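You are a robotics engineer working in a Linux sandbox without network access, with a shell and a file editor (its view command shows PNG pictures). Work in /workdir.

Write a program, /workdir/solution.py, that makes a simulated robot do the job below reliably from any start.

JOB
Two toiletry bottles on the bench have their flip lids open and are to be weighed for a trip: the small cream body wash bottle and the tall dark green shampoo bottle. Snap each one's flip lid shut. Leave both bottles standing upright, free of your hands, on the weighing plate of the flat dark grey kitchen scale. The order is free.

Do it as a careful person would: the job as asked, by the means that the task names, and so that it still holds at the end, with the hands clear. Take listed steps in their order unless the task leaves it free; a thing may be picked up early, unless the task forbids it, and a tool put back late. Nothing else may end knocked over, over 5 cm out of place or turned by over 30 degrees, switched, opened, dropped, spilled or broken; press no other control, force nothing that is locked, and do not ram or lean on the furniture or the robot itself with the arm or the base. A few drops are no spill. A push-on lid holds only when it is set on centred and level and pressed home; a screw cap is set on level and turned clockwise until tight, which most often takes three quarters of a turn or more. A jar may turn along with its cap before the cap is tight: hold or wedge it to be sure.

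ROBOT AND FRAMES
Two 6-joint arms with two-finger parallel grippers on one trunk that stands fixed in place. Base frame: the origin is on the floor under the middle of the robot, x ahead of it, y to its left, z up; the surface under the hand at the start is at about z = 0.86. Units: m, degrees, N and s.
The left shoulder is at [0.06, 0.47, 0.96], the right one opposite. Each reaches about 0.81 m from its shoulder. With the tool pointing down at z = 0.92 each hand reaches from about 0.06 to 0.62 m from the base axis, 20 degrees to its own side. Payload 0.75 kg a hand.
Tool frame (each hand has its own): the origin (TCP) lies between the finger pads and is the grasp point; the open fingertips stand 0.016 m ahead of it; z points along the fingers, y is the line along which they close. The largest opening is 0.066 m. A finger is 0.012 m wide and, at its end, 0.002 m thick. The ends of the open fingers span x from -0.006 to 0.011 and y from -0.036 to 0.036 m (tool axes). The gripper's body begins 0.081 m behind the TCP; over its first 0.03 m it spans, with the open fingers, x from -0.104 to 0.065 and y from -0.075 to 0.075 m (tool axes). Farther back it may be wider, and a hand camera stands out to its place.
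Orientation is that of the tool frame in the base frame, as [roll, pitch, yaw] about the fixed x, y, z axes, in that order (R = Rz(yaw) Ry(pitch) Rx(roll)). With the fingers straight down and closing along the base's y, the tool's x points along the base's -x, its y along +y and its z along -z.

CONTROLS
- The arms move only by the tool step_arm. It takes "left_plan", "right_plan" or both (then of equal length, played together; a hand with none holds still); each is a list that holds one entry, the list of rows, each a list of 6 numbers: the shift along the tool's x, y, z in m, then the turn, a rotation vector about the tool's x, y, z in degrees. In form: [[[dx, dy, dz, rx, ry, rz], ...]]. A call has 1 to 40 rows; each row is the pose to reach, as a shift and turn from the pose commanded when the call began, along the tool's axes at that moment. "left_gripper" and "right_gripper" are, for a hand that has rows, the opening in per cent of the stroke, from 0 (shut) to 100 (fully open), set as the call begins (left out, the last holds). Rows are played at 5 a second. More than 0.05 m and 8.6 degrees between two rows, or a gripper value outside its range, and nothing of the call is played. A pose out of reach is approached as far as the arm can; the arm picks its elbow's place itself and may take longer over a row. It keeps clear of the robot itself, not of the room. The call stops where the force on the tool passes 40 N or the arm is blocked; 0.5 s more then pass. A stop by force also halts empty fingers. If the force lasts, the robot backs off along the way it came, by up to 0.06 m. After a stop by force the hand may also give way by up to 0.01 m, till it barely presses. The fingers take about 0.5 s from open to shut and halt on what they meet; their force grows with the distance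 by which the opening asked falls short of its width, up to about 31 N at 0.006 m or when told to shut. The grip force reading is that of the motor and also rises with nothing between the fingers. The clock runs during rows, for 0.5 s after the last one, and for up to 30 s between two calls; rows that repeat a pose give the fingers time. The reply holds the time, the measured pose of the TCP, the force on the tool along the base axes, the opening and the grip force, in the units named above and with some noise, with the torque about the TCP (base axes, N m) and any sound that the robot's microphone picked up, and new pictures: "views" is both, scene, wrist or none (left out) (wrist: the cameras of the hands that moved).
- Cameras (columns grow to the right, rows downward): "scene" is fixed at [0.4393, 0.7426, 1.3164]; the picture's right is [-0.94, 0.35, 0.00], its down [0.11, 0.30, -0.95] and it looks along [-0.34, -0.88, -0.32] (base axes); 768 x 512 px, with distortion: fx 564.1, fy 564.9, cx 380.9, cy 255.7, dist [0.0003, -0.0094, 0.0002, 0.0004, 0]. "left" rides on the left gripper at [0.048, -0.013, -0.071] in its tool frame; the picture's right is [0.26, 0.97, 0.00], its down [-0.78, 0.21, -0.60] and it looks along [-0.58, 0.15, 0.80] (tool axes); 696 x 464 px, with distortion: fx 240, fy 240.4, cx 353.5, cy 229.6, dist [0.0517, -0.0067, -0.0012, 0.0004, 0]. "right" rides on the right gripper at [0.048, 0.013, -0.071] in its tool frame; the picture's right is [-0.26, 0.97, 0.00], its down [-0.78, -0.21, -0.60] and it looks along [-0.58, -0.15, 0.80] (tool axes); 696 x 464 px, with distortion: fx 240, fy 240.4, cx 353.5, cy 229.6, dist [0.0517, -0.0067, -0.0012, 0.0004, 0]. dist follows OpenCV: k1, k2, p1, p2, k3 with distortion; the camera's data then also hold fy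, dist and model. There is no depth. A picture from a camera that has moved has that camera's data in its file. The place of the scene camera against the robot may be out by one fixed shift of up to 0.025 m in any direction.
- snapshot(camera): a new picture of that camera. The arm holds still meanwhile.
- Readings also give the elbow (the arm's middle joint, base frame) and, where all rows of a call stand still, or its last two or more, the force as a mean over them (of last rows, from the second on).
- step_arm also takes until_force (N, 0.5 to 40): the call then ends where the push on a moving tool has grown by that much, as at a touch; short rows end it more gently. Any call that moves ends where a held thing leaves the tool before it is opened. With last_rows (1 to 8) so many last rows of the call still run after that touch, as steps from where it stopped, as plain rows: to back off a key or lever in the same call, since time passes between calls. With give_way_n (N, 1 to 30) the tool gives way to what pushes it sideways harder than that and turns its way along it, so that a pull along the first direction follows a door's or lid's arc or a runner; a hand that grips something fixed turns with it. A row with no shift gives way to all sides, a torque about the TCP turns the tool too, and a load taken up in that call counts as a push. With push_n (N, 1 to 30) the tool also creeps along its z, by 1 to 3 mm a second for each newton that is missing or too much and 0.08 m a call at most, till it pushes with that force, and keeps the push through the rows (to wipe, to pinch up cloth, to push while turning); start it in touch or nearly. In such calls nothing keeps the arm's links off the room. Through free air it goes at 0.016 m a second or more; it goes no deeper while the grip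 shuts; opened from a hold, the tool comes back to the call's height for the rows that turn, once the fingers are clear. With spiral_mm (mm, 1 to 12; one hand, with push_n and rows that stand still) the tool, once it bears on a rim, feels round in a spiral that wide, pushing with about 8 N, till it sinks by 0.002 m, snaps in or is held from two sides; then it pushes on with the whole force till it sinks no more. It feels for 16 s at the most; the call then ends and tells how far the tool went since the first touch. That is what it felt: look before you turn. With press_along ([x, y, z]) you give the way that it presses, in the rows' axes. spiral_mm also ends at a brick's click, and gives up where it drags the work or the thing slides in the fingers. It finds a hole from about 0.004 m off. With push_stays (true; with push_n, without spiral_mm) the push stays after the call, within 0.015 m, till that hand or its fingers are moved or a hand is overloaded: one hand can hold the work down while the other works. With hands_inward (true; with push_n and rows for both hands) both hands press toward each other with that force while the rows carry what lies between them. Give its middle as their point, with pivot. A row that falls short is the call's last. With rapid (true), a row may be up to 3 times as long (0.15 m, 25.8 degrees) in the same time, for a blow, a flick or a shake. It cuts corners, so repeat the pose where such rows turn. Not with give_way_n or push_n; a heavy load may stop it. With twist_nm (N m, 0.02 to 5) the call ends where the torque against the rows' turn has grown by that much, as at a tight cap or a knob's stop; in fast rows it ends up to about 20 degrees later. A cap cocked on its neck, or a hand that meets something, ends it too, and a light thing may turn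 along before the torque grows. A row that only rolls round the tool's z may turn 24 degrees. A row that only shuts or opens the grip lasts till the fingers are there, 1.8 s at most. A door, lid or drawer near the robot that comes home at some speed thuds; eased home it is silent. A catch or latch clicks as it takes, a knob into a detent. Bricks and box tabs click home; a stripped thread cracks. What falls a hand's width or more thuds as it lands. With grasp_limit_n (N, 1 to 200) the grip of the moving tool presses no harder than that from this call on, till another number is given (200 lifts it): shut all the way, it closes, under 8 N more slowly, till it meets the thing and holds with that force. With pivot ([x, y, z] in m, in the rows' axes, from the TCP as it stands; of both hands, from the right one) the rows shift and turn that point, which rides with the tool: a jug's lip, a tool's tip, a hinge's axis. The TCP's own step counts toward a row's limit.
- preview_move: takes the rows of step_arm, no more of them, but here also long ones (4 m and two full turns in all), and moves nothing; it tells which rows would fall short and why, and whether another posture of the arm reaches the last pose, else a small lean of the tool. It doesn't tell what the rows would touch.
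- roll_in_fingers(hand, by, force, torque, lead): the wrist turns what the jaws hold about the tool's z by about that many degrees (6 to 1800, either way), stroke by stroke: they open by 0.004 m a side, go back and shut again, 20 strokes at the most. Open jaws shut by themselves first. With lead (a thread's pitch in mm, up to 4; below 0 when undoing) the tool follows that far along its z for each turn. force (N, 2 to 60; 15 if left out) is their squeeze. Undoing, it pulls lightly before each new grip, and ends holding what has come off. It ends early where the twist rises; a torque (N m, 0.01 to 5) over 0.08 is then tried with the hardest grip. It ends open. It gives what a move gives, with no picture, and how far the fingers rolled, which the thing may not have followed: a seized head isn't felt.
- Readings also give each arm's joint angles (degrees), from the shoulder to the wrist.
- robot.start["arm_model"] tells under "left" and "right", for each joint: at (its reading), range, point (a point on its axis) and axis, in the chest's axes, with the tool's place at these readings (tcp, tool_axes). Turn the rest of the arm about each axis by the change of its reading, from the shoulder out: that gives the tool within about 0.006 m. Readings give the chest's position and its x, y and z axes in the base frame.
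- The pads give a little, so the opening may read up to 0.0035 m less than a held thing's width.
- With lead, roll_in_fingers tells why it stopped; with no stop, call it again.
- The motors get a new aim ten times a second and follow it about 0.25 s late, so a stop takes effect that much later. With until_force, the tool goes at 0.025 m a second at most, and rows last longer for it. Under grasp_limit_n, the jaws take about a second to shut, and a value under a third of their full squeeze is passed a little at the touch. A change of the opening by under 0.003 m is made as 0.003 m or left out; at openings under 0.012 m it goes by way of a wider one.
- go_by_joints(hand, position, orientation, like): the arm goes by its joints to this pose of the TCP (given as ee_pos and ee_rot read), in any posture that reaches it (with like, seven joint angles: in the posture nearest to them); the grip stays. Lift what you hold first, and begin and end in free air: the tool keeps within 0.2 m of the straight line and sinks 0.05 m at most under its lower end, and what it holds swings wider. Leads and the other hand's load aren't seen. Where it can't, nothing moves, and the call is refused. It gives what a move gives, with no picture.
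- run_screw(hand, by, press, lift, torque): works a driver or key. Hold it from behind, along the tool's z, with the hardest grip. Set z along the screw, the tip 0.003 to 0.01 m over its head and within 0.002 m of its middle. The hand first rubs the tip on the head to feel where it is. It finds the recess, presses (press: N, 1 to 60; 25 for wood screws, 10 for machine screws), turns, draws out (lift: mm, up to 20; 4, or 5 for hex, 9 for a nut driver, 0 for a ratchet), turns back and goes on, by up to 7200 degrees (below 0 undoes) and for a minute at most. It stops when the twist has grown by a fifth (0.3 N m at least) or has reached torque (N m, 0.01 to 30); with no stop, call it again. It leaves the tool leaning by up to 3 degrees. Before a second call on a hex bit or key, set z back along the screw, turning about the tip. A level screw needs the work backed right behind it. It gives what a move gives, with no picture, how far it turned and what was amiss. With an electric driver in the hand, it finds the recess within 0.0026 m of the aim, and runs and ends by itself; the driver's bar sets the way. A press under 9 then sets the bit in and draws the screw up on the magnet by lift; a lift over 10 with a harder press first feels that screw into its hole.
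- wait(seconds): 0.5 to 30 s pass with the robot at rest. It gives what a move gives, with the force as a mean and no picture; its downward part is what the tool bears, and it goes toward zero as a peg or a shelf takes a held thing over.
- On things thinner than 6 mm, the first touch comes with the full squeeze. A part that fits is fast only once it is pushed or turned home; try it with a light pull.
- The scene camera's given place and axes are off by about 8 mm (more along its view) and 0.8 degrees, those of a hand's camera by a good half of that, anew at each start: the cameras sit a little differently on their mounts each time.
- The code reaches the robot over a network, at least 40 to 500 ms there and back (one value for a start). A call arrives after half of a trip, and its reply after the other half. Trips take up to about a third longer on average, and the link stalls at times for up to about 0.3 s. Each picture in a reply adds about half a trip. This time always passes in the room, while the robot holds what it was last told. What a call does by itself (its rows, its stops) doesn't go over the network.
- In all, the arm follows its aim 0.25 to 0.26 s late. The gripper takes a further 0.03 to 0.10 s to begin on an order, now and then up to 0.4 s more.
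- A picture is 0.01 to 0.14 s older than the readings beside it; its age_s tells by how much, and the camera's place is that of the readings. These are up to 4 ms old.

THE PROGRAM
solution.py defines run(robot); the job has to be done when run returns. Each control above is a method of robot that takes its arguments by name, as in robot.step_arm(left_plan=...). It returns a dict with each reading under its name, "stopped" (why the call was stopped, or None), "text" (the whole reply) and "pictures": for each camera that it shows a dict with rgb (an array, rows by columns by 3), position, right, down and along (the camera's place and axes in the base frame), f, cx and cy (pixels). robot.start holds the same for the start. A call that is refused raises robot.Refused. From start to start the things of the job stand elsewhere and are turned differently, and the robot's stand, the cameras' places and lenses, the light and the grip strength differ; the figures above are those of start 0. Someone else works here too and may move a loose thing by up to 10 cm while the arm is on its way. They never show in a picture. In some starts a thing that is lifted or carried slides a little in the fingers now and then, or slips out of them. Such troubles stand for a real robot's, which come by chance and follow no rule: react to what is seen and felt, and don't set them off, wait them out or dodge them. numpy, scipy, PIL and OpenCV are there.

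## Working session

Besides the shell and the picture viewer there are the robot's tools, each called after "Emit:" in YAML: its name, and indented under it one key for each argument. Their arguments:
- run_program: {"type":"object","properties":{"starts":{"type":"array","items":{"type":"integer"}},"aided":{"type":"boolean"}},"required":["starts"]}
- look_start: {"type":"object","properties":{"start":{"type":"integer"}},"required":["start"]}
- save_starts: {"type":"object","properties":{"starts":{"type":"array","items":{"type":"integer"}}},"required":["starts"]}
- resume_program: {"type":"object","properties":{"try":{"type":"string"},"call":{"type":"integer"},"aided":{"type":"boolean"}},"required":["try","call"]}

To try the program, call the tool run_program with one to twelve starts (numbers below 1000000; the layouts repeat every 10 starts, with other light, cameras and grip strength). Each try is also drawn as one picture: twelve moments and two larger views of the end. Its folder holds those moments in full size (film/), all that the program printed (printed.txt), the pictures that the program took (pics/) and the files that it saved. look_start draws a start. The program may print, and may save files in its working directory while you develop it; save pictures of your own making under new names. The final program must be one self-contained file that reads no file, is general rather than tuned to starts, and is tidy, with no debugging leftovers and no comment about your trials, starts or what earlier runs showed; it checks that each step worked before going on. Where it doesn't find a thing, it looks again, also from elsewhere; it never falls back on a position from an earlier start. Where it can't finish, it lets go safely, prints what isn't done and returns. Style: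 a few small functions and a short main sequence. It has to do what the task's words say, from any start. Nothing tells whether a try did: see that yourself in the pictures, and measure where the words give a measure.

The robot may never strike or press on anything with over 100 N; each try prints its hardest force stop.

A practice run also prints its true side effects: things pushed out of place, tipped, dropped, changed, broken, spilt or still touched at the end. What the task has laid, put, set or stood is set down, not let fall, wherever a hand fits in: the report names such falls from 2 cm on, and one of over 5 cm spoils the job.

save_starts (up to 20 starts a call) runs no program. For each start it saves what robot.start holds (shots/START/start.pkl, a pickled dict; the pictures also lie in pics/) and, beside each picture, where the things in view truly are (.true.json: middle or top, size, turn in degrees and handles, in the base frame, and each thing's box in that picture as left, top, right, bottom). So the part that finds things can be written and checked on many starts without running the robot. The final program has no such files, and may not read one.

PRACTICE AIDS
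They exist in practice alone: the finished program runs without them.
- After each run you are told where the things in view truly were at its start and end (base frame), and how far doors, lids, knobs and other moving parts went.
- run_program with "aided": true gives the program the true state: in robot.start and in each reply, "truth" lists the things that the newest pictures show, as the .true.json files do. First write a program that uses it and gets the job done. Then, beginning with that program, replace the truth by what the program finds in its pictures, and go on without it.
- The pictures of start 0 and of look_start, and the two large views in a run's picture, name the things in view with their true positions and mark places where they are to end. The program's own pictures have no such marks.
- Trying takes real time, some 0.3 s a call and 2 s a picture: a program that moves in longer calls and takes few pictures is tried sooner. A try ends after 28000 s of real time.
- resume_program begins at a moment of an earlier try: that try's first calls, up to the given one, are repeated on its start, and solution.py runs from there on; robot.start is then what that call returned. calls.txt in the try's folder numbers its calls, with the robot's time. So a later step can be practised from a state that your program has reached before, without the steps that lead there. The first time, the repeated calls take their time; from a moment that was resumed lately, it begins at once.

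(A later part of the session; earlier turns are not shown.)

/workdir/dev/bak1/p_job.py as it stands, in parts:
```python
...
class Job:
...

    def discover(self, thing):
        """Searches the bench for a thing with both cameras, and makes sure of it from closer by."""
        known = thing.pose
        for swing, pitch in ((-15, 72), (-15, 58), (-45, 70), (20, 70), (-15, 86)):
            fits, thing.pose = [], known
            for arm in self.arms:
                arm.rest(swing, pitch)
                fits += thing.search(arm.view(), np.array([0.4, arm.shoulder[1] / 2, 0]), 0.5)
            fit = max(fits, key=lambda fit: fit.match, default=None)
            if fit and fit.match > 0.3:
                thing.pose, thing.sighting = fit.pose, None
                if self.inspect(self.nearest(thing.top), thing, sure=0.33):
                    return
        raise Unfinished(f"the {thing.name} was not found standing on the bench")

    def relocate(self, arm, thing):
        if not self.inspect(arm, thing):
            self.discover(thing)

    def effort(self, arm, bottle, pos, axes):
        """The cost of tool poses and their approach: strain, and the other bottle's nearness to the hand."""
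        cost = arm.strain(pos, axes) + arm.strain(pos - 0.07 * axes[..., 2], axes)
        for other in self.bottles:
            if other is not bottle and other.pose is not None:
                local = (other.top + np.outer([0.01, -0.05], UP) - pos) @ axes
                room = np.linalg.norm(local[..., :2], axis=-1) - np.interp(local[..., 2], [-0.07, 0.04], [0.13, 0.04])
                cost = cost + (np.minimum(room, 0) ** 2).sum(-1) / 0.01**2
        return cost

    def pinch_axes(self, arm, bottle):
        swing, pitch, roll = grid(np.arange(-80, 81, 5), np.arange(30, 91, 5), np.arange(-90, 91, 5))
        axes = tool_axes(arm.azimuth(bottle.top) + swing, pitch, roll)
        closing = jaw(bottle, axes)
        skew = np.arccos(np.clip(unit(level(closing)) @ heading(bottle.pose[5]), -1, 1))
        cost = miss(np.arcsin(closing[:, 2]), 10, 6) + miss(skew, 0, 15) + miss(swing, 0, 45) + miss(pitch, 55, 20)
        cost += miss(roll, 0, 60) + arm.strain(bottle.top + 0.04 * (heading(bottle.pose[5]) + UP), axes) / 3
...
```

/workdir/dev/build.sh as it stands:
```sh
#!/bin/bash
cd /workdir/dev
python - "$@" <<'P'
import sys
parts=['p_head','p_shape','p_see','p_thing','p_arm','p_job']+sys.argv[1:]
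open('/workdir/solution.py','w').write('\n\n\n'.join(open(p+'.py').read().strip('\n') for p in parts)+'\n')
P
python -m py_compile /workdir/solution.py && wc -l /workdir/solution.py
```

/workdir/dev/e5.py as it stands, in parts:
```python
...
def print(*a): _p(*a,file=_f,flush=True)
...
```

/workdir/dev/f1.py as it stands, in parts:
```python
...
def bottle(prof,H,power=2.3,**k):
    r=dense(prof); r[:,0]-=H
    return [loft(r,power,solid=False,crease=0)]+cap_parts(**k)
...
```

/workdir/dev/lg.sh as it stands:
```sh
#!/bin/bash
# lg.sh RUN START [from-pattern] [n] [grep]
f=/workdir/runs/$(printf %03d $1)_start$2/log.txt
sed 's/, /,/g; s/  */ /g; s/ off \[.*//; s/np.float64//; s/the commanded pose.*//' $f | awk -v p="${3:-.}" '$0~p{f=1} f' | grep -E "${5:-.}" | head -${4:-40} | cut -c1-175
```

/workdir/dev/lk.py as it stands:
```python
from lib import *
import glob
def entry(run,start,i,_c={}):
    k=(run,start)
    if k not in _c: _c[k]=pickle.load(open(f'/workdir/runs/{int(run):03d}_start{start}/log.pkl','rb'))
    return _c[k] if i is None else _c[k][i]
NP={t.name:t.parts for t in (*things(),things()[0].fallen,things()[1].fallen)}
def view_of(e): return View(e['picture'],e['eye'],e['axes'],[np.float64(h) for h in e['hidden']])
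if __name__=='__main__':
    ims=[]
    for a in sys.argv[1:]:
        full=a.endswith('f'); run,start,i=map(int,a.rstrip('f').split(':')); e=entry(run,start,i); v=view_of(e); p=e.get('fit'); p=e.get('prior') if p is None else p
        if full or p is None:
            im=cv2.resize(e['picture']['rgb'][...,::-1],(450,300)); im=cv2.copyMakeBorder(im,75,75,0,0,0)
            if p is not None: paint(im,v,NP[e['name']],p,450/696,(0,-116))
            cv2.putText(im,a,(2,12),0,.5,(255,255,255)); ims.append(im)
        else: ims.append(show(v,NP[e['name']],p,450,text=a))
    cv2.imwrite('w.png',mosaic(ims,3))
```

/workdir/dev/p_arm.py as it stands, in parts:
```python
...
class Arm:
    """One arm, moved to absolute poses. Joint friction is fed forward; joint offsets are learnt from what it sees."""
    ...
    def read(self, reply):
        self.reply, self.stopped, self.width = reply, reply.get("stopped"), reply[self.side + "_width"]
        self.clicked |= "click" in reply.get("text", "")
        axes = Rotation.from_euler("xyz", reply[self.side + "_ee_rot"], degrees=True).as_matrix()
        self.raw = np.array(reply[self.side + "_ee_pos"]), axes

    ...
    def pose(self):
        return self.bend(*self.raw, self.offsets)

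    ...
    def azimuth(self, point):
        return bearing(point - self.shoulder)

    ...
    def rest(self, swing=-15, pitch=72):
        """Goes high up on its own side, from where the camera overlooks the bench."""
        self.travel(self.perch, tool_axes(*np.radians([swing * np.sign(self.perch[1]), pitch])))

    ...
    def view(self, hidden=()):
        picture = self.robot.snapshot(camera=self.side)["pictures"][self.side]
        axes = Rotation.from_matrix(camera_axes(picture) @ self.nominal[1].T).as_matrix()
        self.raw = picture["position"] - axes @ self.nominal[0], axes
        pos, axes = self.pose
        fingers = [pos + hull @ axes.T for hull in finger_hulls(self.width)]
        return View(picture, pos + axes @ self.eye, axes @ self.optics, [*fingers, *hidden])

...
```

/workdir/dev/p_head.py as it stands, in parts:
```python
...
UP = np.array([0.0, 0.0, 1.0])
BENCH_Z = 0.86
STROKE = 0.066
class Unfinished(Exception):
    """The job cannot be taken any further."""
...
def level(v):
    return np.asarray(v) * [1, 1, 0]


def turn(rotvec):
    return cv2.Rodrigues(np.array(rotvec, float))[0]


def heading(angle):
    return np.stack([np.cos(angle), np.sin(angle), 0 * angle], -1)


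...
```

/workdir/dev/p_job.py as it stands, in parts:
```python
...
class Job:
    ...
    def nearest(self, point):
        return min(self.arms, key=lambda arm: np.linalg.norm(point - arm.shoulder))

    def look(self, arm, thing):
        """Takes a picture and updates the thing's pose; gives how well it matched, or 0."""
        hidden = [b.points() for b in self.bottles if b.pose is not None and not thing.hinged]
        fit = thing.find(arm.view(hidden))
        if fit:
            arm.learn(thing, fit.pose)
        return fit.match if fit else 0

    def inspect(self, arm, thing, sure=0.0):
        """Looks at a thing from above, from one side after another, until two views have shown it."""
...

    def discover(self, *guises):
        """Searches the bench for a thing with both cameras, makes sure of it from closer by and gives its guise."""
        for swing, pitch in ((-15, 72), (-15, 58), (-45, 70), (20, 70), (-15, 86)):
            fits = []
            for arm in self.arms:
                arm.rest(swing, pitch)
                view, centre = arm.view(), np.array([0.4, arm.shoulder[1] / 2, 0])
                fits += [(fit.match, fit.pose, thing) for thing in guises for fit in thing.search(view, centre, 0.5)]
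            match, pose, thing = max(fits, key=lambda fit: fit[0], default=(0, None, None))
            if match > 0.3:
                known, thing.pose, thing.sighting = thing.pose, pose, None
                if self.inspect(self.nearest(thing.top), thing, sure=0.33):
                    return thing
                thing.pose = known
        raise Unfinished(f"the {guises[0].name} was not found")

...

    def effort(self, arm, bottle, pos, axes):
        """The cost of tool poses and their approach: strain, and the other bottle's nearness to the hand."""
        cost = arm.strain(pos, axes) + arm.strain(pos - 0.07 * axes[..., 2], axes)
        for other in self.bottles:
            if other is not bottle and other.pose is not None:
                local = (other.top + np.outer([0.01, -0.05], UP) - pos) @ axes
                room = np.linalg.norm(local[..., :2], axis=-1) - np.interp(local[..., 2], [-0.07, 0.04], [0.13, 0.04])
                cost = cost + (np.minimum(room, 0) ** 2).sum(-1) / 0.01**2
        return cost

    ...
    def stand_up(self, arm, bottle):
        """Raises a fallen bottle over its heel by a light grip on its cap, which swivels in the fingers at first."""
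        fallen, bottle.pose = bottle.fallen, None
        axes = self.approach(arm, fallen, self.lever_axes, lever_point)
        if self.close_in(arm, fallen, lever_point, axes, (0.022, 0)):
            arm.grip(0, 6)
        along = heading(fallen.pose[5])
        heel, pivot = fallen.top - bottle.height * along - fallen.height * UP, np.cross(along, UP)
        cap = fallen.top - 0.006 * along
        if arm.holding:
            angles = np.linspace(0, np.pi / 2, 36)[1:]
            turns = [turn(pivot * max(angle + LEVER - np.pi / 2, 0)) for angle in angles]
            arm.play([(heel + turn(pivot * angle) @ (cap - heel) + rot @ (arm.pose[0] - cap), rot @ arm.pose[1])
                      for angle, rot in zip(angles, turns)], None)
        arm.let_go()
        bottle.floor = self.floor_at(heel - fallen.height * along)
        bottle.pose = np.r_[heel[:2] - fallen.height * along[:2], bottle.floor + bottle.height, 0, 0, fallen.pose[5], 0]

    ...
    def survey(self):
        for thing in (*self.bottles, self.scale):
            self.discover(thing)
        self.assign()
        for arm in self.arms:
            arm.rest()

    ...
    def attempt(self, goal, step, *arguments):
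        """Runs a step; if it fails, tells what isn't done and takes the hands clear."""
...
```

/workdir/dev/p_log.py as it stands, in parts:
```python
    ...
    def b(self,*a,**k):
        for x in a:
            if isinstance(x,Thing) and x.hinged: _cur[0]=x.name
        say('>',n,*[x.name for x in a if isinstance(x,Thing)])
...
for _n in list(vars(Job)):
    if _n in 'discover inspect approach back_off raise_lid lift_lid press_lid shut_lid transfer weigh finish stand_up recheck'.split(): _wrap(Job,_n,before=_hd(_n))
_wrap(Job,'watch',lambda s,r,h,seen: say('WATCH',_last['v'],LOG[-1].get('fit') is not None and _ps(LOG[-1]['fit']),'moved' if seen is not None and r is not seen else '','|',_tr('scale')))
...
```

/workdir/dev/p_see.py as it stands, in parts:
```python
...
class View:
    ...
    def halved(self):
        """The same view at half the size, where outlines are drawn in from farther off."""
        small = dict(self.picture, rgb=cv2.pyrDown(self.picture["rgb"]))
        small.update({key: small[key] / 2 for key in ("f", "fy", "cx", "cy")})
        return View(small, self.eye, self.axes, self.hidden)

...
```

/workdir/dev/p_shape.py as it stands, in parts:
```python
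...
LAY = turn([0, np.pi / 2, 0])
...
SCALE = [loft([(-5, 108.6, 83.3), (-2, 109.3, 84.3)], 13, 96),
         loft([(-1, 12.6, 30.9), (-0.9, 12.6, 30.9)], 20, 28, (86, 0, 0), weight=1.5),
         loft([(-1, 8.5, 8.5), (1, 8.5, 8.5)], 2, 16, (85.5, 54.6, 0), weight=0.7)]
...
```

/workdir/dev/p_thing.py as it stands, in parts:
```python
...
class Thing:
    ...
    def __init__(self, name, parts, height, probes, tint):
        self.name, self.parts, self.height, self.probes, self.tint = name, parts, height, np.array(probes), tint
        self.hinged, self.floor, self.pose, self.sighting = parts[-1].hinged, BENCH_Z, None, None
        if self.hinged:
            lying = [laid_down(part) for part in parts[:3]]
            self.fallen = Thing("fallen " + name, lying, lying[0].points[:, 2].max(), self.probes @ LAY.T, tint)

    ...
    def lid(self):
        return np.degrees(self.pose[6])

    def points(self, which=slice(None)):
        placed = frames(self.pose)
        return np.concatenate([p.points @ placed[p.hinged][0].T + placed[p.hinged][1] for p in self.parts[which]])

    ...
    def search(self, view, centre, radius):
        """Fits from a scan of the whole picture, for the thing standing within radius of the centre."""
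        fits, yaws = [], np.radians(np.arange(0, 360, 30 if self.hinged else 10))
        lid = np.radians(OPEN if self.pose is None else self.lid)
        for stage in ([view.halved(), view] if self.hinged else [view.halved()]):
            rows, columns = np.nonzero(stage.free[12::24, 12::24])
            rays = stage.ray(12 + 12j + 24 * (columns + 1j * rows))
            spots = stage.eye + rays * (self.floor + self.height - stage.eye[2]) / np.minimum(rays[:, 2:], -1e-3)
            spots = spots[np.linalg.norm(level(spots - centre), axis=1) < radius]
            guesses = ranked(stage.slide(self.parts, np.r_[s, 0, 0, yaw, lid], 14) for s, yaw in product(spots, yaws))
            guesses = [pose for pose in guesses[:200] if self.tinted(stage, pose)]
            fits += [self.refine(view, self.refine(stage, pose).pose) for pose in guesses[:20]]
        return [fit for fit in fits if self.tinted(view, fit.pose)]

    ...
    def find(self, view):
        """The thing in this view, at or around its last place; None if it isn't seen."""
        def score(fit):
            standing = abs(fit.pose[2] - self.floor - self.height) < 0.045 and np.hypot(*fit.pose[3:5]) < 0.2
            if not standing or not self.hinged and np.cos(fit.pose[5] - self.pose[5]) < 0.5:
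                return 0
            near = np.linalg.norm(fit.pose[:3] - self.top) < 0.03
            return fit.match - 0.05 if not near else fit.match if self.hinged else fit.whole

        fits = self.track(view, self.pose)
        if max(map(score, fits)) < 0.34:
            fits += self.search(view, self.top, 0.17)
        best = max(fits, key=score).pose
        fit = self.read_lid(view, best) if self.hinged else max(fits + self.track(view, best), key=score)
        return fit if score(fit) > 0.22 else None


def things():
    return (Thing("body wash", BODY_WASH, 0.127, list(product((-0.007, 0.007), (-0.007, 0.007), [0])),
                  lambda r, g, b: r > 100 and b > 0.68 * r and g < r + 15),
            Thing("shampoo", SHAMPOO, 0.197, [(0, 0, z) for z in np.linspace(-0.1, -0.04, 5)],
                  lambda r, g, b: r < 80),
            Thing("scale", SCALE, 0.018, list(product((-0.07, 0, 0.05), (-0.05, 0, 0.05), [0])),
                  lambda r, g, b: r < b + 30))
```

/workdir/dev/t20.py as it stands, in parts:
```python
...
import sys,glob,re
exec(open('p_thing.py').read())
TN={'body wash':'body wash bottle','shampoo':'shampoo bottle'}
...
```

```bash
cd /workdir/dev; ./lg.sh 16 110 "> weigh" 400 "^ *(>|LOOK|search|grip|!!|axes)" | sed -n 8,60p | cut -c1-150; for s in 112 114 115; do echo == $s; ./lg.sh 16 $s "> discover .*fallen" 400 "^ *(>|LOOK|search|grip|!!|axes)" | cut -c1-150 | head -22; done
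```

```text
 LOOK 23 l body wash 0.48 [0.3204,0.3127,0.9863] tilt [-0.4,-0.2] yaw 102 lid 0.2 | T [0.32,0.309] [0.86,0.987] tilt 0 yaw 104 lid -0.0
 LOOK 24 l body wash 0.47 [0.3207,0.3127,0.9863] tilt [-0.6,-0.3] yaw 103 lid 0.3 | T [0.32,0.309] [0.86,0.987] tilt 0 yaw 104 lid -0.0
 LOOK 25 l body wash 0.47 [0.3215,0.3119,0.9854] tilt [-0.2,-0.0] yaw 104 lid 0.6 | T [0.32,0.309] [0.86,0.987] tilt 0 yaw 104 lid -0.0
 LOOK 26 l body wash 0.44 [0.3224,0.3115,0.9857] tilt [-0.0,0.1] yaw 103 lid 0.8 | T [0.32,0.309] [0.86,0.987] tilt 0 yaw 104 lid -0.0
 grip 0 0.03 23.7 T [0.319,0.309] [0.86,0.987] tilt 0 yaw 104 lid -0.0
 grip 0.066 0.0659 0.2 T [0.322,0.411] [0.857,0.9] tilt 90 yaw 87 lid 0.0
 > back_off body wash
 grip 0.066 0.0659 0.1 T [0.322,0.411] [0.857,0.9] tilt 90 yaw 87 lid 0.0
 search 27 body wash ((0.21),'[0.4892,0.306,0.9939] tilt [2.1,5.1] yaw 17 lid 21.0')
 LOOK 27 l body wash 0 [0.3224,0.3115,0.987] tilt [-0.0,0.1] yaw 103 lid 0.8 | T [0.322,0.411] [0.857,0.9] tilt 90 yaw 87 lid 0.0
 > inspect body wash
 search 28 body wash ((0.24),'[0.4305,0.3311,1.0068] tilt [9.2,-1.8] yaw 266 lid 18.6')
 LOOK 28 l body wash 0 [0.3224,0.3115,0.987] tilt [-0.0,0.1] yaw 103 lid 0.8 | T [0.322,0.411] [0.857,0.9] tilt 90 yaw 87 lid 0.0
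 search 29 body wash ((0.25),'[0.2799,0.3804,0.9988] tilt [2.1,-6.5] yaw 168 lid 24.2')
 LOOK 29 l body wash 0 [0.3224,0.3115,0.987] tilt [-0.0,0.1] yaw 103 lid 0.8 | T [0.322,0.411] [0.857,0.9] tilt 90 yaw 87 lid 0.0
 search 30 body wash ((0.35),'[0.2903,0.3899,1.0264] tilt [-5.8,-5.9] yaw 74 lid 19.3')
 LOOK 30 l body wash 0 [0.3224,0.3115,0.987] tilt [-0.0,0.1] yaw 103 lid 0.8 | T [0.322,0.411] [0.857,0.9] tilt 90 yaw 87 lid 0.0
 search 31 body wash ((0.2),'[0.4415,0.3157,0.9967] tilt [16.1,2.2] yaw 263 lid 6.7')
 LOOK 31 l body wash 0 [0.3224,0.3115,0.987] tilt [-0.0,0.1] yaw 103 lid 0.8 | T [0.322,0.411] [0.857,0.9] tilt 90 yaw 87 lid 0.0
 > discover body wash fallen body wash
 search 32 body wash ((0.17),'[0.3209,0.1914,0.9507] tilt [-3.1,-7.1] yaw 294 lid 0.0')
 search 32 fallen body wash ((0.31),'[0.3275,0.4798,0.8802] tilt [7.7,-0.4] yaw 90 lid 110.0')
 search 33 body wash ((0.16),'[0.8143,-0.195,0.9917] tilt [2.8,1.2] yaw 60 lid 3.2')
 search 33 fallen body wash ((0.18),'[0.8748,-0.1077,0.8856] tilt [-0.1,0.7] yaw 32 lid 110.0')
 > inspect fallen body wash
 LOOK 34 l fallen body wash 0.34 [0.3265,0.4789,0.8786] tilt [-0.3,-1.8] yaw 87 lid 110.0 | T [0.322,0.411] [0.857,0.9] tilt 90 yaw 87 lid 0.0
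 LOOK 35 l fallen body wash 0.29 [0.325,0.478,0.8788] tilt [-0.4,-1.7] yaw 87 lid 110.0 | T [0.322,0.411] [0.857,0.9] tilt 90 yaw 87 lid 0.0
 > stand_up body wash
 > approach fallen body wash
 axes swing,pitch,roll [-95.0,50.0,-180.0] lean -0.0 hinge rel -180 strain 0.0
 LOOK 36 l fallen body wash 0.43 [0.3251,0.4778,0.8784] tilt [0.9,-1.3] yaw 87 lid 110.0 | T [0.322,0.411] [0.857,0.9] tilt 90 yaw 87 lid 0.0
 LOOK 37 l fallen body wash 0.4 [0.3253,0.4774,0.8778] tilt [0.6,-1.4] yaw 87 lid 110.0 | T [0.322,0.411] [0.857,0.9] tilt 90 yaw 87 lid 0.0
 LOOK 38 l fallen body wash 0.41 [0.3253,0.4773,0.8782] tilt [0.7,-1.5] yaw 87 lid 110.0 | T [0.322,0.411] [0.857,0.9] tilt 90 yaw 87 lid 0.0
 LOOK 39 l fallen body wash 0.43 [0.3254,0.4767,0.8783] tilt [0.9,-2.2] yaw 87 lid 110.0 | T [0.322,0.411] [0.857,0.9] tilt 90 yaw 87 lid 0.0
 LOOK 40 l fallen body wash 0.42 [0.326,0.4764,0.8784] tilt [0.4,-7.6] yaw 87 lid 110.0 | T [0.322,0.411] [0.857,0.9] tilt 90 yaw 87 lid 0.0
 grip 0 0.0308 6.2 T [0.321,0.41] [0.857,0.9] tilt 90 yaw 88 lid -0.0
 grip 0.066 0.0659 0.1 T [0.319,0.33] [0.86,0.987] tilt 0 yaw 75 lid -0.0
 > inspect body wash
 LOOK 41 l body wash 0.35 [0.3267,0.3358,0.9822] tilt [-0.2,2.5] yaw 75 lid 0.0 | T [0.319,0.33] [0.86,0.987] tilt 0 yaw 75 lid -0.0
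 LOOK 42 l body wash 0.44 [0.3228,0.3341,0.9861] tilt [0.1,1.4] yaw 75 lid 0.0 | T [0.319,0.33] [0.86,0.987] tilt 0 yaw 75 lid -0.0
 > weigh body wash
 > inspect scale
 LOOK 43 l scale 0.56 [0.3554,0.0949,0.8768] tilt [0.1,0.3] yaw 91 lid 110.0 | T [0.35,0.09] yaw 90
 LOOK 44 l scale 0.55 [0.3543,0.0944,0.8752] tilt [-0.1,0.4] yaw 90 lid 110.0 | T [0.35,0.09] yaw 90
 > approach body wash
 axes swing,pitch,roll [-42.0,45.0,-0.0] lean -0.0 hinge rel 145 strain 0.0
 LOOK 46 l body wash 0.45 [0.3193,0.3338,0.9875] tilt [-0.3,0.8] yaw 74 lid 0.3 | T [0.319,0.33] [0.86,0.987] tilt 0 yaw 75 lid -0.0
 LOOK 47 l body wash 0.45 [0.3199,0.3337,0.987] tilt [-0.3,0.6] yaw 74 lid 0.5 | T [0.319,0.33] [0.86,0.987] tilt 0 yaw 75 lid -0.0
 LOOK 48 l body wash 0.43 [0.3199,0.3336,0.987] tilt [-0.7,0.2] yaw 75 lid 0.4 | T [0.319,0.33] [0.86,0.987] tilt 0 yaw 75 lid -0.0
 LOOK 49 l body wash 0.46 [0.321,0.3323,0.9862] tilt [-0.2,0.5] yaw 74 lid 0.9 | T [0.319,0.33] [0.86,0.987] tilt 0 yaw 75 lid -0.0
 LOOK 50 l body wash 0.49 [0.3217,0.3316,0.9857] tilt [-0.1,0.4] yaw 75 lid 1.3 | T [0.319,0.33] [0.86,0.987] tilt 0 yaw 75 lid -0.0
 grip 0 0.03 22.9 T [0.319,0.329] [0.86,0.987] tilt 0 yaw 76 lid 0.1
 > transfer body wash
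== 112
 > discover shampoo fallen shampoo
 search 31 shampoo ((0.21),'[0.8048,0.0045,1.084] tilt [-0.9,3.3] yaw 285 lid 1.8')
 search 31 fallen shampoo ((0.21),'[0.2758,0.0048,0.8572] tilt [0.5,5.6] yaw 174 lid 110.0')
 search 32 shampoo ((0.21),'[0.8564,-0.0044,1.0794] tilt [1.7,1.2] yaw 65 lid 0.0')
 search 32 fallen shampoo ((0.17),'[0.3244,0.173,0.8898] tilt [-0.5,0.7] yaw 93 lid 110.0')
 search 33 shampoo ((0.3),'[0.3787,0.3061,0.9726] tilt [-0.6,3.5] yaw 124 lid 0.0')
 search 33 fallen shampoo ((0.2),'[0.4182,-0.0086,0.8833] tilt [1.4,-0.1] yaw 268 lid 110.0')
 search 34 shampoo ((0.17),'[0.3467,-0.0027,1.0743] tilt [-3.1,5.1] yaw 86 lid 0.0')
 search 34 fallen shampoo ((0.15),'[0.4508,0.2021,0.8647] tilt [-0.0,0.0] yaw 90 lid 110.0')
 search 35 shampoo ((0.19),'[0.8102,0.0062,1.0824] tilt [-0.9,3.0] yaw 279 lid 6.6')
 search 35 fallen shampoo ((0.19),'[0.2798,-0.001,0.8494] tilt [0.7,5.6] yaw 174 lid 110.0')
 search 36 shampoo ((0.21),'[0.8521,-0.0056,1.0771] tilt [1.8,1.4] yaw 249 lid 1.1')
 search 36 fallen shampoo ((0.24),'[0.3801,-0.1082,0.8774] tilt [0.8,-0.6] yaw 28 lid 110.0')
 search 37 shampoo ((0.16),'[0.1595,0.4797,1.044] tilt [-7.1,3.7] yaw 133 lid 0.0')
 search 37 fallen shampoo ((0.16),'[0.2171,0.6233,0.825] tilt [5.2,0.7] yaw 87 lid 110.0')
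 search 38 shampoo ((0.19),'[0.162,-0.4767,1.0401] tilt [-4.3,1.7] yaw 199 lid 0.0')
 search 38 fallen shampoo ((0.2),'[0.5418,-0.4235,0.8791] tilt [1.7,-0.7] yaw 269 lid 110.0')
 search 39 shampoo ((0.16),'[0.7712,0.4738,1.0449] tilt [1.8,-0.3] yaw 318 lid 0.0')
 search 39 fallen shampoo ((0.18),'[0.4803,-0.1347,0.8867] tilt [-0.3,0.8] yaw 264 lid 110.0')
 search 40 shampoo ((0.17),'[0.2704,-0.1941,1.0789] tilt [3.5,-0.9] yaw 300 lid 30.1')
 search 40 fallen shampoo ((0.18),'[0.4349,0.1669,0.8974] tilt [-1.3,0.4] yaw 87 lid 110.0')
grip 0.066 0.0659 0.1 T [0.294,-0.165] [0.856,0.914] tilt 90 yaw 208 lid 0.0
== 114
 > discover body wash fallen body wash
 search 31 body wash ((0.17),'[0.4851,0.2453,0.9861] tilt [0.9,0.6] yaw 88 lid 0.0')
 search 31 fallen body wash ((0.23),'[0.377,0.1002,0.8317] tilt [0.4,-1.5] yaw 345 lid 110.0')
 search 32 body wash ((0.18),'[0.5819,-0.1491,0.993] tilt [-1.3,1.0] yaw 31 lid 0.0')
 search 32 fallen body wash ((0.19),'[0.491,-0.3876,0.8448] tilt [5.1,0.6] yaw 101 lid 110.0')
 search 33 body wash ((0.19),'[0.5718,-0.0155,0.9719] tilt [-8.1,-2.2] yaw 278 lid 0.0')
 search 33 fallen body wash ((0.17),'[0.6351,0.2472,0.8792] tilt [0.7,0.4] yaw 85 lid 110.0')
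 search 34 body wash ((0.17),'[0.5858,-0.1415,0.9871] tilt [-0.7,-0.4] yaw 24 lid 7.2')
 search 34 fallen body wash ((0.15),'[0.5024,-0.3799,0.8795] tilt [-0.1,-0.9] yaw 66 lid 110.0')
 search 35 body wash ((0.18),'[0.5114,0.2485,0.9962] tilt [-0.9,0.7] yaw 90 lid 32.5')
 search 35 fallen body wash ((0.18),'[0.6284,0.2492,0.8857] tilt [-0.5,0.3] yaw 83 lid 110.0')
 search 36 body wash ((0.17),'[0.5919,-0.1528,0.9785] tilt [-0.5,-3.9] yaw 353 lid 0.0')
 search 36 fallen body wash ((0.18),'[0.592,-0.3153,0.8725] tilt [0.6,-1.0] yaw 5 lid 110.0')
 search 37 body wash ((0.21),'[0.6868,-0.1008,0.9553] tilt [-3.3,-7.6] yaw 127 lid 1.0')
 search 37 fallen body wash ((0.22),'[0.7111,-0.0998,0.8951] tilt [-4.1,0.0] yaw 243 lid 110.0')
 search 38 body wash ((0.19),'[0.4499,-0.1343,1.0189] tilt [-3.9,-0.1] yaw 188 lid 0.0')
 search 38 fallen body wash ((0.17),'[0.5947,-0.4277,0.8687] tilt [-0.8,1.3] yaw 273 lid 110.0')
 search 39 body wash ((0.22),'[0.2706,0.2975,0.9672] tilt [2.6,0.8] yaw 125 lid 9.3')
 search 39 fallen body wash ((0.23),'[0.3146,0.3072,0.8934] tilt [1.6,-1.5] yaw 48 lid 110.0')
 search 40 body wash ((0.15),'[0.8446,-0.2782,0.9855] tilt [2.2,-0.6] yaw 86 lid 0.4')
 search 40 fallen body wash ((0.17),'[0.5937,-0.3167,0.8793] tilt [0.2,-0.1] yaw 6 lid 110.0')
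grip 0.066 0.0659 0.1 T [0.287,0.267] [0.86,0.898] tilt 90 yaw 66 lid 0.1
== 115
 > discover body wash fallen body wash
 search 33 body wash ((0.22),'[0.5022,0.3208,1.0131] tilt [10.3,0.0] yaw 254 lid 0.0')
 search 33 fallen body wash ((0.17),'[0.6893,0.084,0.8841] tilt [-0.1,-0.0] yaw 352 lid 110.0')
 search 34 body wash ((0.16),'[0.8795,-0.1534,0.9841] tilt [-1.3,-1.6] yaw 284 lid 0.0')
 search 34 fallen body wash ((0.17),'[0.5278,-0.3427,0.8357] tilt [5.7,1.6] yaw 102 lid 110.0')
 search 35 body wash ((0.19),'[0.4776,0.324,1.0059] tilt [3.1,-1.5] yaw 339 lid 23.5')
 search 35 fallen body wash ((0.18),'[0.5893,0.3501,0.872] tilt [0.3,2.6] yaw 174 lid 110.0')
 search 36 body wash ((0.17),'[0.8334,-0.1594,0.9987] tilt [-2.2,0.3] yaw 290 lid 6.2')
 search 36 fallen body wash ((0.2),'[0.715,-0.0708,0.874] tilt [-3.1,7.8] yaw 201 lid 110.0')
 search 37 body wash ((0.23),'[0.5092,0.3313,1.0102] tilt [5.6,1.7] yaw 73 lid 0.0')
 search 37 fallen body wash ((0.15),'[0.5405,0.3236,0.8675] tilt [3.1,1.1] yaw 267 lid 110.0')
 search 38 body wash ((0.15),'[0.4469,-0.0206,0.9809] tilt [0.4,-3.2] yaw 98 lid 0.0')
 search 38 fallen body wash ((0.15),'[0.6184,-0.3321,0.8553] tilt [1.7,0.3] yaw 80 lid 110.0')
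 search 39 body wash ((0.18),'[0.6547,-0.0304,1.0247] tilt [0.0,5.9] yaw 5 lid 0.0')
 search 39 fallen body wash ((0.22),'[0.5823,0.1451,0.8677] tilt [-3.1,-2.0] yaw 291 lid 110.0')
 search 40 body wash ((0.17),'[0.328,-0.6888,0.9936] tilt [0.7,1.7] yaw 200 lid 15.2')
 search 40 fallen body wash ((0.19),'[0.5268,-0.345,0.8458] tilt [4.1,1.3] yaw 101 lid 110.0')
 search 41 body wash ((0.22),'[0.4707,0.3155,1.0039] tilt [4.9,-3.6] yaw 177 lid 11.1')
 search 41 fallen body wash ((0.18),'[0.7119,0.3038,0.8744] tilt [-0.8,0.4] yaw 79 lid 110.0')
 search 42 body wash ((0.18),'[0.8296,-0.2306,0.9956] tilt [4.2,0.5] yaw 55 lid 4.9')
 search 42 fallen body wash ((0.22),'[0.5247,-0.3455,0.8429] tilt [4.5,1.1] yaw 101 lid 110.0')
grip 0.066 0.066 0.1 T [0.538,0.206] [0.858,0.9] tilt 92 yaw 294 lid 0.0
```

```bash
cd /workdir/dev; cat > vf.py <<'E'
from lk import *
import sys
ims=[]
for a in sys.argv[1:]:
    run,start,i=map(int,a.split(':')); e=entry(run,start,i)
    im=cv2.resize(e['picture']['rgb'][...,::-1],(450,300)); cv2.putText(im,a+e['side'],(2,12),0,.5,(0,255,255)); ims.append(im)
cv2.imwrite('w.png',mosaic(ims,3))
E
python vf.py 16:112:31 16:112:32 16:112:36 16:114:31 16:114:39 16:114:28 16:115:33 16:115:35 16:115:29 16:111:32 16:113:32 16:113:34
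```

```text
(no output)
```

View /workdir/dev/w.png

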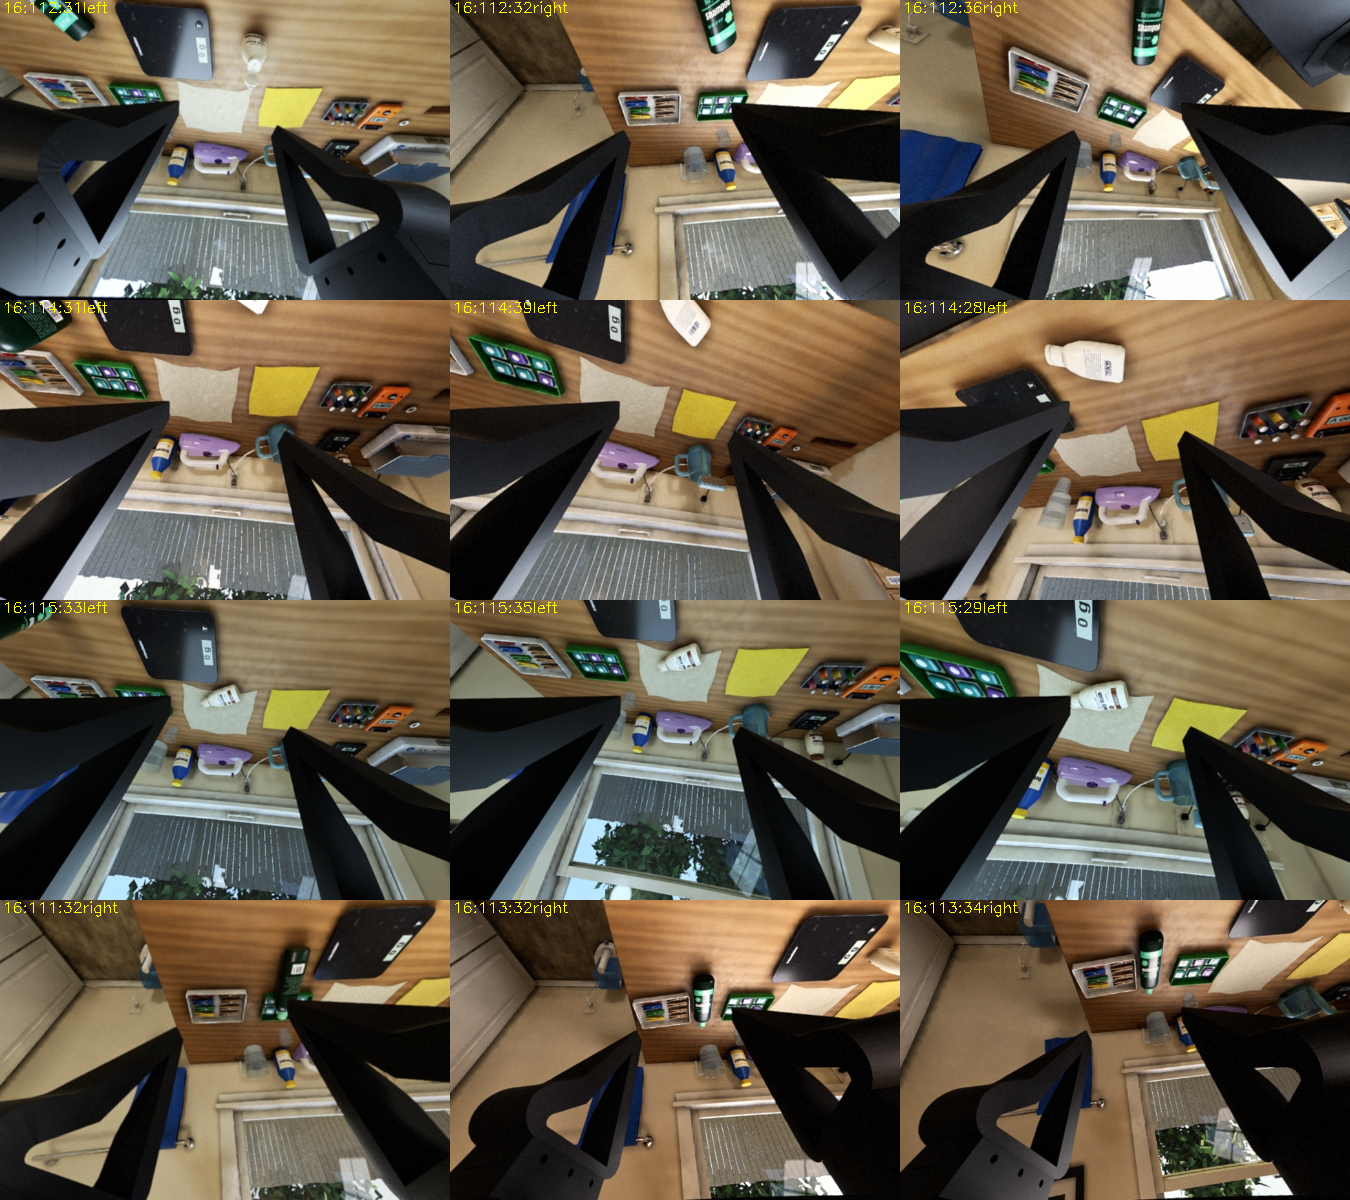

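```bash
cd /workdir/dev; mkdir -p bak2; cp p_*.py bak2/; python - <<'E'
import re
t=open('p_thing.py').read()
t=t.replace('''        self.hinged, self.floor, self.pose, self.sighting = parts[-1].hinged, BENCH_Z, None, None
''','''        self.hinged, self.is_scale = parts[-1].hinged, parts is SCALE
        self.floor, self.pose, self.sighting = BENCH_Z, None, None
''')
t=t.replace("for stage in ([view.halved(), view] if self.hinged else [view.halved()]):","for stage in ([view.halved()] if self.is_scale else [view.halved(), view]):")
t=t.replace("if not standing or not self.hinged and np.cos(fit.pose[5] - self.pose[5]) < 0.5:","if not standing or self.is_scale and np.cos(fit.pose[5] - self.pose[5]) < 0.5:")
t=t.replace("return fit.match - 0.05 if not near else fit.match if self.hinged else fit.whole","return fit.match - 0.05 if not near else fit.whole if self.is_scale else fit.match")
t=t.replace("fits += self.search(view, self.top, 0.17)","fits += self.search(view, self.top, 0.17 if self.hinged or self.is_scale else 0.32)")
t=t.replace('''self.probes @ LAY.T, tint)''','''(self.probes - 0.01 * UP) @ LAY.T, tint)''')
open('p_thing.py','w').write(t)
E
cat > t22.py <<'E'
from lk import *
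import time
for run,start,ids,w in [(16,114,range(26,31),0),(16,115,range(28,38),0),(16,112,range(26,31),1),(16,111,range(26,34),1),(16,113,range(26,35),1)]:
    for i in ids:
        e=entry(run,start,i); v=view_of(e); th=things()[w].fallen
        t=e['truth'][['body wash bottle','shampoo bottle'][w]]; lid=e['truth'][['body wash bottle','shampoo bottle'][w]+' flip lid']
        t0=time.time(); fits=th.search(v,np.array(t['centre']),0.3); f=max(fits,key=lambda f:f.match,default=None)
        print(start,i,e['side'],f and (round(f.match,2),f.pose[:3].round(3),np.degrees(f.pose[3:6]).round()),'T',lid['centre'],round(time.time()-t0,1))
E
./build.sh; python t22.py
```

```text
926 /workdir/solution.py
114 26 left (np.float64(0.38), array([0.247, 0.203, 0.879]), array([ -3.,  -2., 244.])) T [0.26, 0.205, 0.879] 4.9
114 27 left (np.float64(0.39), array([0.248, 0.204, 0.881]), array([ -3.,  -1., 245.])) T [0.26, 0.205, 0.879] 5.3
114 28 left (np.float64(0.33), array([0.247, 0.204, 0.88 ]), array([ -2.,  -0., 245.])) T [0.26, 0.205, 0.879] 5.1
114 29 left (np.float64(0.32), array([0.244, 0.205, 0.883]), array([ -2.,   2., 244.])) T [0.26, 0.205, 0.879] 5.0
114 30 left (np.float64(0.26), array([0.309, 0.307, 0.895]), array([-2.,  3., 47.])) T [0.26, 0.205, 0.879] 4.9
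115 28 left (np.float64(0.21), array([0.512, 0.287, 0.866]), array([ -0.,   6., 122.])) T [0.565, 0.144, 0.877] 5.0
115 29 left (np.float64(0.19), array([0.572, 0.326, 0.92 ]), array([  0.,   1., 184.])) T [0.565, 0.144, 0.877] 5.4
115 30 left (np.float64(0.18), array([0.559, 0.344, 0.844]), array([ 3., -1., 86.])) T [0.565, 0.144, 0.877] 5.5
115 31 left (np.float64(0.2), array([0.579, 0.356, 0.825]), array([ -1.,   0., 171.])) T [0.565, 0.144, 0.877] 5.8
115 32 left (np.float64(0.19), array([0.706, 0.286, 0.875]), array([  1.,   0., 262.])) T [0.565, 0.144, 0.877] 5.4
115 33 left (np.float64(0.24), array([0.595, 0.14 , 0.853]), array([ -0.,  -1., 294.])) T [0.565, 0.144, 0.877] 3.6
115 34 right (np.float64(0.19), array([ 0.491, -0.014,  0.847]), array([ -0.,  -0., 348.])) T [0.565, 0.144, 0.877] 2.4
115 35 left (np.float64(0.22), array([0.576, 0.335, 0.9  ]), array([  0.,  -4., 182.])) T [0.565, 0.144, 0.877] 3.2
115 36 right (np.float64(0.17), array([0.646, 0.041, 0.854]), array([ -2.,   1., 335.])) T [0.565, 0.144, 0.877] 2.4
115 37 left (np.float64(0.22), array([0.6  , 0.134, 0.847]), array([  0.,  -0., 295.])) T [0.565, 0.144, 0.877] 3.7
112 26 right (np.float64(0.19), array([ 0.204, -0.034,  0.942]), array([ -2.,   7., 195.])) T [0.204, -0.214, 0.886] 1.9
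112 27 right (np.float64(0.2), array([0.504, 0.178, 0.855]), array([ -0.,  -3., 357.])) T [0.204, -0.214, 0.886] 4.6
112 28 right (np.float64(0.22), array([ 0.397, -0.102,  0.891]), array([ 3., -7., 28.])) T [0.204, -0.214, 0.886] 4.9
112 29 right (np.float64(0.27), array([ 0.358, -0.107,  0.927]), array([  8., -11.,  34.])) T [0.204, -0.214, 0.886] 5.0
112 30 right (np.float64(0.19), array([0.491, 0.015, 0.878]), array([-1., -8., -4.])) T [0.204, -0.214, 0.886] 4.1
111 26 right (np.float64(0.22), array([ 0.55 , -0.094,  0.883]), array([ -2.,   1., 281.])) T [0.583, -0.048, 0.927] 6.3
111 27 right (np.float64(0.22), array([0.506, 0.224, 0.855]), array([-0., -3., -3.])) T [0.583, -0.048, 0.927] 5.5
111 28 right (np.float64(0.28), array([ 0.585, -0.04 ,  0.918]), array([  2., -11.,   3.])) T [0.583, -0.048, 0.927] 5.2
111 29 right (np.float64(0.27), array([ 0.595, -0.042,  0.916]), array([  1., -10.,   3.])) T [0.583, -0.048, 0.927] 4.6
111 30 right (np.float64(0.25), array([ 0.575, -0.049,  0.937]), array([ -7., -14.,   1.])) T [0.583, -0.048, 0.927] 5.1
111 31 left (np.float64(0.2), array([0.422, 0.238, 0.863]), array([-1., -0., 90.])) T [0.583, -0.048, 0.927] 3.1
111 32 right (np.float64(0.25), array([ 0.57 , -0.086,  0.907]), array([  0.,  -0., 353.])) T [0.583, -0.048, 0.927] 3.6
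111 33 left (np.float64(0.22), array([ 0.64 , -0.075,  0.887]), array([-0.,  1., -7.])) T [0.583, -0.048, 0.927] 2.8
113 26 right (np.float64(0.26), array([ 0.657, -0.132,  0.878]), array([ 1., -4.,  7.])) T [0.658, -0.123, 0.886] 6.2
113 27 right (np.float64(0.22), array([0.497, 0.098, 0.876]), array([ -1.,  -4., 356.])) T [0.658, -0.123, 0.886] 5.3
113 28 right (np.float64(0.22), array([ 0.428, -0.159,  0.874]), array([  0.,  -2., 187.])) T [0.658, -0.123, 0.886] 5.3
113 29 right (np.float64(0.29), array([ 0.721, -0.132,  0.844]), array([-1.,  6., 11.])) T [0.658, -0.123, 0.886] 4.9
113 30 right (np.float64(0.23), array([ 0.432, -0.161,  0.899]), array([ -3.,   7., 190.])) T [0.658, -0.123, 0.886] 4.9
113 31 left (np.float64(0.17), array([ 0.786, -0.056,  0.914]), array([  1.,  -1., 245.])) T [0.658, -0.123, 0.886] 2.7
113 32 right (np.float64(0.19), array([ 0.433, -0.445,  0.866]), array([-0.,  0., 89.])) T [0.658, -0.123, 0.886] 3.3
113 33 left (np.float64(0.2), array([ 0.696, -0.169,  0.851]), array([  2.,   3., 335.])) T [0.658, -0.123, 0.886] 2.6
113 34 right (np.float64(0.2), array([0.427, 0.026, 0.899]), array([  2.,   1., 271.])) T [0.658, -0.123, 0.886] 3.2
```

```bash
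cd /workdir/dev; python - <<'E'
t=open('p_job.py').read()
a=t.index('    def discover(self'); b=t.index('    def effort(self')
t=t[:a]+'''    def discover(self, thing):
        """Searches the bench for a thing with both cameras and makes sure of it from closer by."""
        for swing, pitch in ((-15, 72), (-15, 58), (-45, 70), (20, 70), (-15, 86)):
            fits = []
            for arm in self.arms:
                arm.rest(swing, pitch)
                fits += thing.search(arm.view(), np.array([0.4, arm.shoulder[1] / 2, 0]), 0.5)
            best = max(fits, key=lambda fit: fit.match, default=None)
            if best and best.match > 0.3:
                thing.pose, thing.sighting = best.pose, None
                if self.inspect(self.nearest(thing.top), thing, sure=0.33):
                    return
        raise Unfinished(f"the {thing.name} was not found")

    def has_fallen(self, arm, bottle, place):
        """Whether the bottle is seen lying near a place."""
        fallen, outward = bottle.fallen, heading(arm.azimuth(place))
        for shift in (-0.07, 0.05):
            fallen.pose = np.r_[level(place + shift * outward) + (BENCH_Z + fallen.height) * UP, np.zeros(4)]
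            if self.inspect(arm, fallen, sure=0.3):
                return True
        return False

    def relocate(self, arm, thing):
        """Finds a thing again, near its last place or anywhere; a bottle that has fallen over is stood up."""
        for _ in range(4):
            place = thing.top
            if self.inspect(arm, thing, sure=0.3 * thing.hinged):
                return
            if not (thing.hinged and self.has_fallen(arm, thing, place)):
                return self.discover(thing)
            self.stand_up(self.nearest(thing.fallen.top), thing)
        raise Unfinished(f"the {thing.name} could not be stood up")

'''+t[b:]
t=t.replace("hidden = [b.points() for b in self.bottles if b.pose is not None and not thing.hinged]","hidden = [b.points() for b in self.bottles if b.pose is not None and thing.is_scale]")
t=t.replace("        fallen, bottle.pose = bottle.fallen, None\n","        fallen = bottle.fallen\n")
t=t.replace("if other is not bottle and other.pose is not None:","if bottle not in (other, other.fallen):")
open('p_job.py','w').write(t)
t=open('p_log.py').read()
t=t.replace("stand_up recheck'","stand_up recheck has_fallen'")
open('p_log.py','w').write(t)
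E
diff <(sed -n '/def discover/,/def effort/p' bak1/p_job.py) <(sed -n '/def discover/,/def effort/p' p_job.py); grep -n "other is not\|other.pose" bak1/p_job.py
cat > p_slip.py <<'E'
# dev only: lets one bottle go near the scale's edge during its first carry, then runs that bottle alone
def run(robot):
    rng=np.random.default_rng(int(robot.start['pictures']['left']['rgb'].sum()))
    which=int(rng.random()<.5); margin=rng.uniform(-0.025,0.012); job=Job(robot); job.survey(); bottle=job.bottles[which]
    play,carry,state=Arm.play,Job.carry,{}
    def carry2(self,arm,*a):
        state['on']='done' not in state; r=carry(self,arm,*a); state['on']=False; return r
    def play2(self,poses,opening):
        if state.get('on'):
            for k,(p,A) in enumerate(poses):
                l=abs((p-job.scale.top)@turn(UP*job.scale.pose[5]))
                if max(l[0]-.11,l[1]-.085)<-margin and k:
                    state['done']=1; state['on']=False; print('SLIP',bottle.name,round(margin,3))
                    play(self,poses[:k],None); play(self,poses[k:k+3],STROKE); self.stopped='slip'; return False
        return play(self,poses,opening)
    Arm.play,Job.carry=play2,carry2
    job.attempt('test',job.finish,bottle)
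E
./build.sh p_slip p_log
```

```text
2,3c2
<         """Searches the bench for a thing with both cameras, and makes sure of it from closer by."""
<         known = thing.pose
---
>         """Searches the bench for a thing with both cameras and makes sure of it from closer by."""
5c4
<             fits, thing.pose = [], known
---
>             fits = []
9,11c8,10
<             fit = max(fits, key=lambda fit: fit.match, default=None)
<             if fit and fit.match > 0.3:
<                 thing.pose, thing.sighting = fit.pose, None
---
>             best = max(fits, key=lambda fit: fit.match, default=None)
>             if best and best.match > 0.3:
>                 thing.pose, thing.sighting = best.pose, None
14c13,22
<         raise Unfinished(f"the {thing.name} was not found standing on the bench")
---
>         raise Unfinished(f"the {thing.name} was not found")
> 
>     def has_fallen(self, arm, bottle, place):
>         """Whether the bottle is seen lying near a place."""
>         fallen, outward = bottle.fallen, heading(arm.azimuth(place))
>         for shift in (-0.07, 0.05):
>             fallen.pose = np.r_[level(place + shift * outward) + (BENCH_Z + fallen.height) * UP, np.zeros(4)]
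>             if self.inspect(arm, fallen, sure=0.3):
>                 return True
>         return False
17,18c25,33
<         if not self.inspect(arm, thing):
<             self.discover(thing)
---
>         """Finds a thing again, near its last place or anywhere; a bottle that has fallen over is stood up."""
>         for _ in range(4):
>             place = thing.top
>             if self.inspect(arm, thing, sure=0.3 * thing.hinged):
>                 return
>             if not (thing.hinged and self.has_fallen(arm, thing, place)):
>                 return self.discover(thing)
>             self.stand_up(self.nearest(thing.fallen.top), thing)
>         raise Unfinished(f"the {thing.name} could not be stood up")
99:            if other is not bottle and other.pose is not None:
1012 /workdir/solution.py
```

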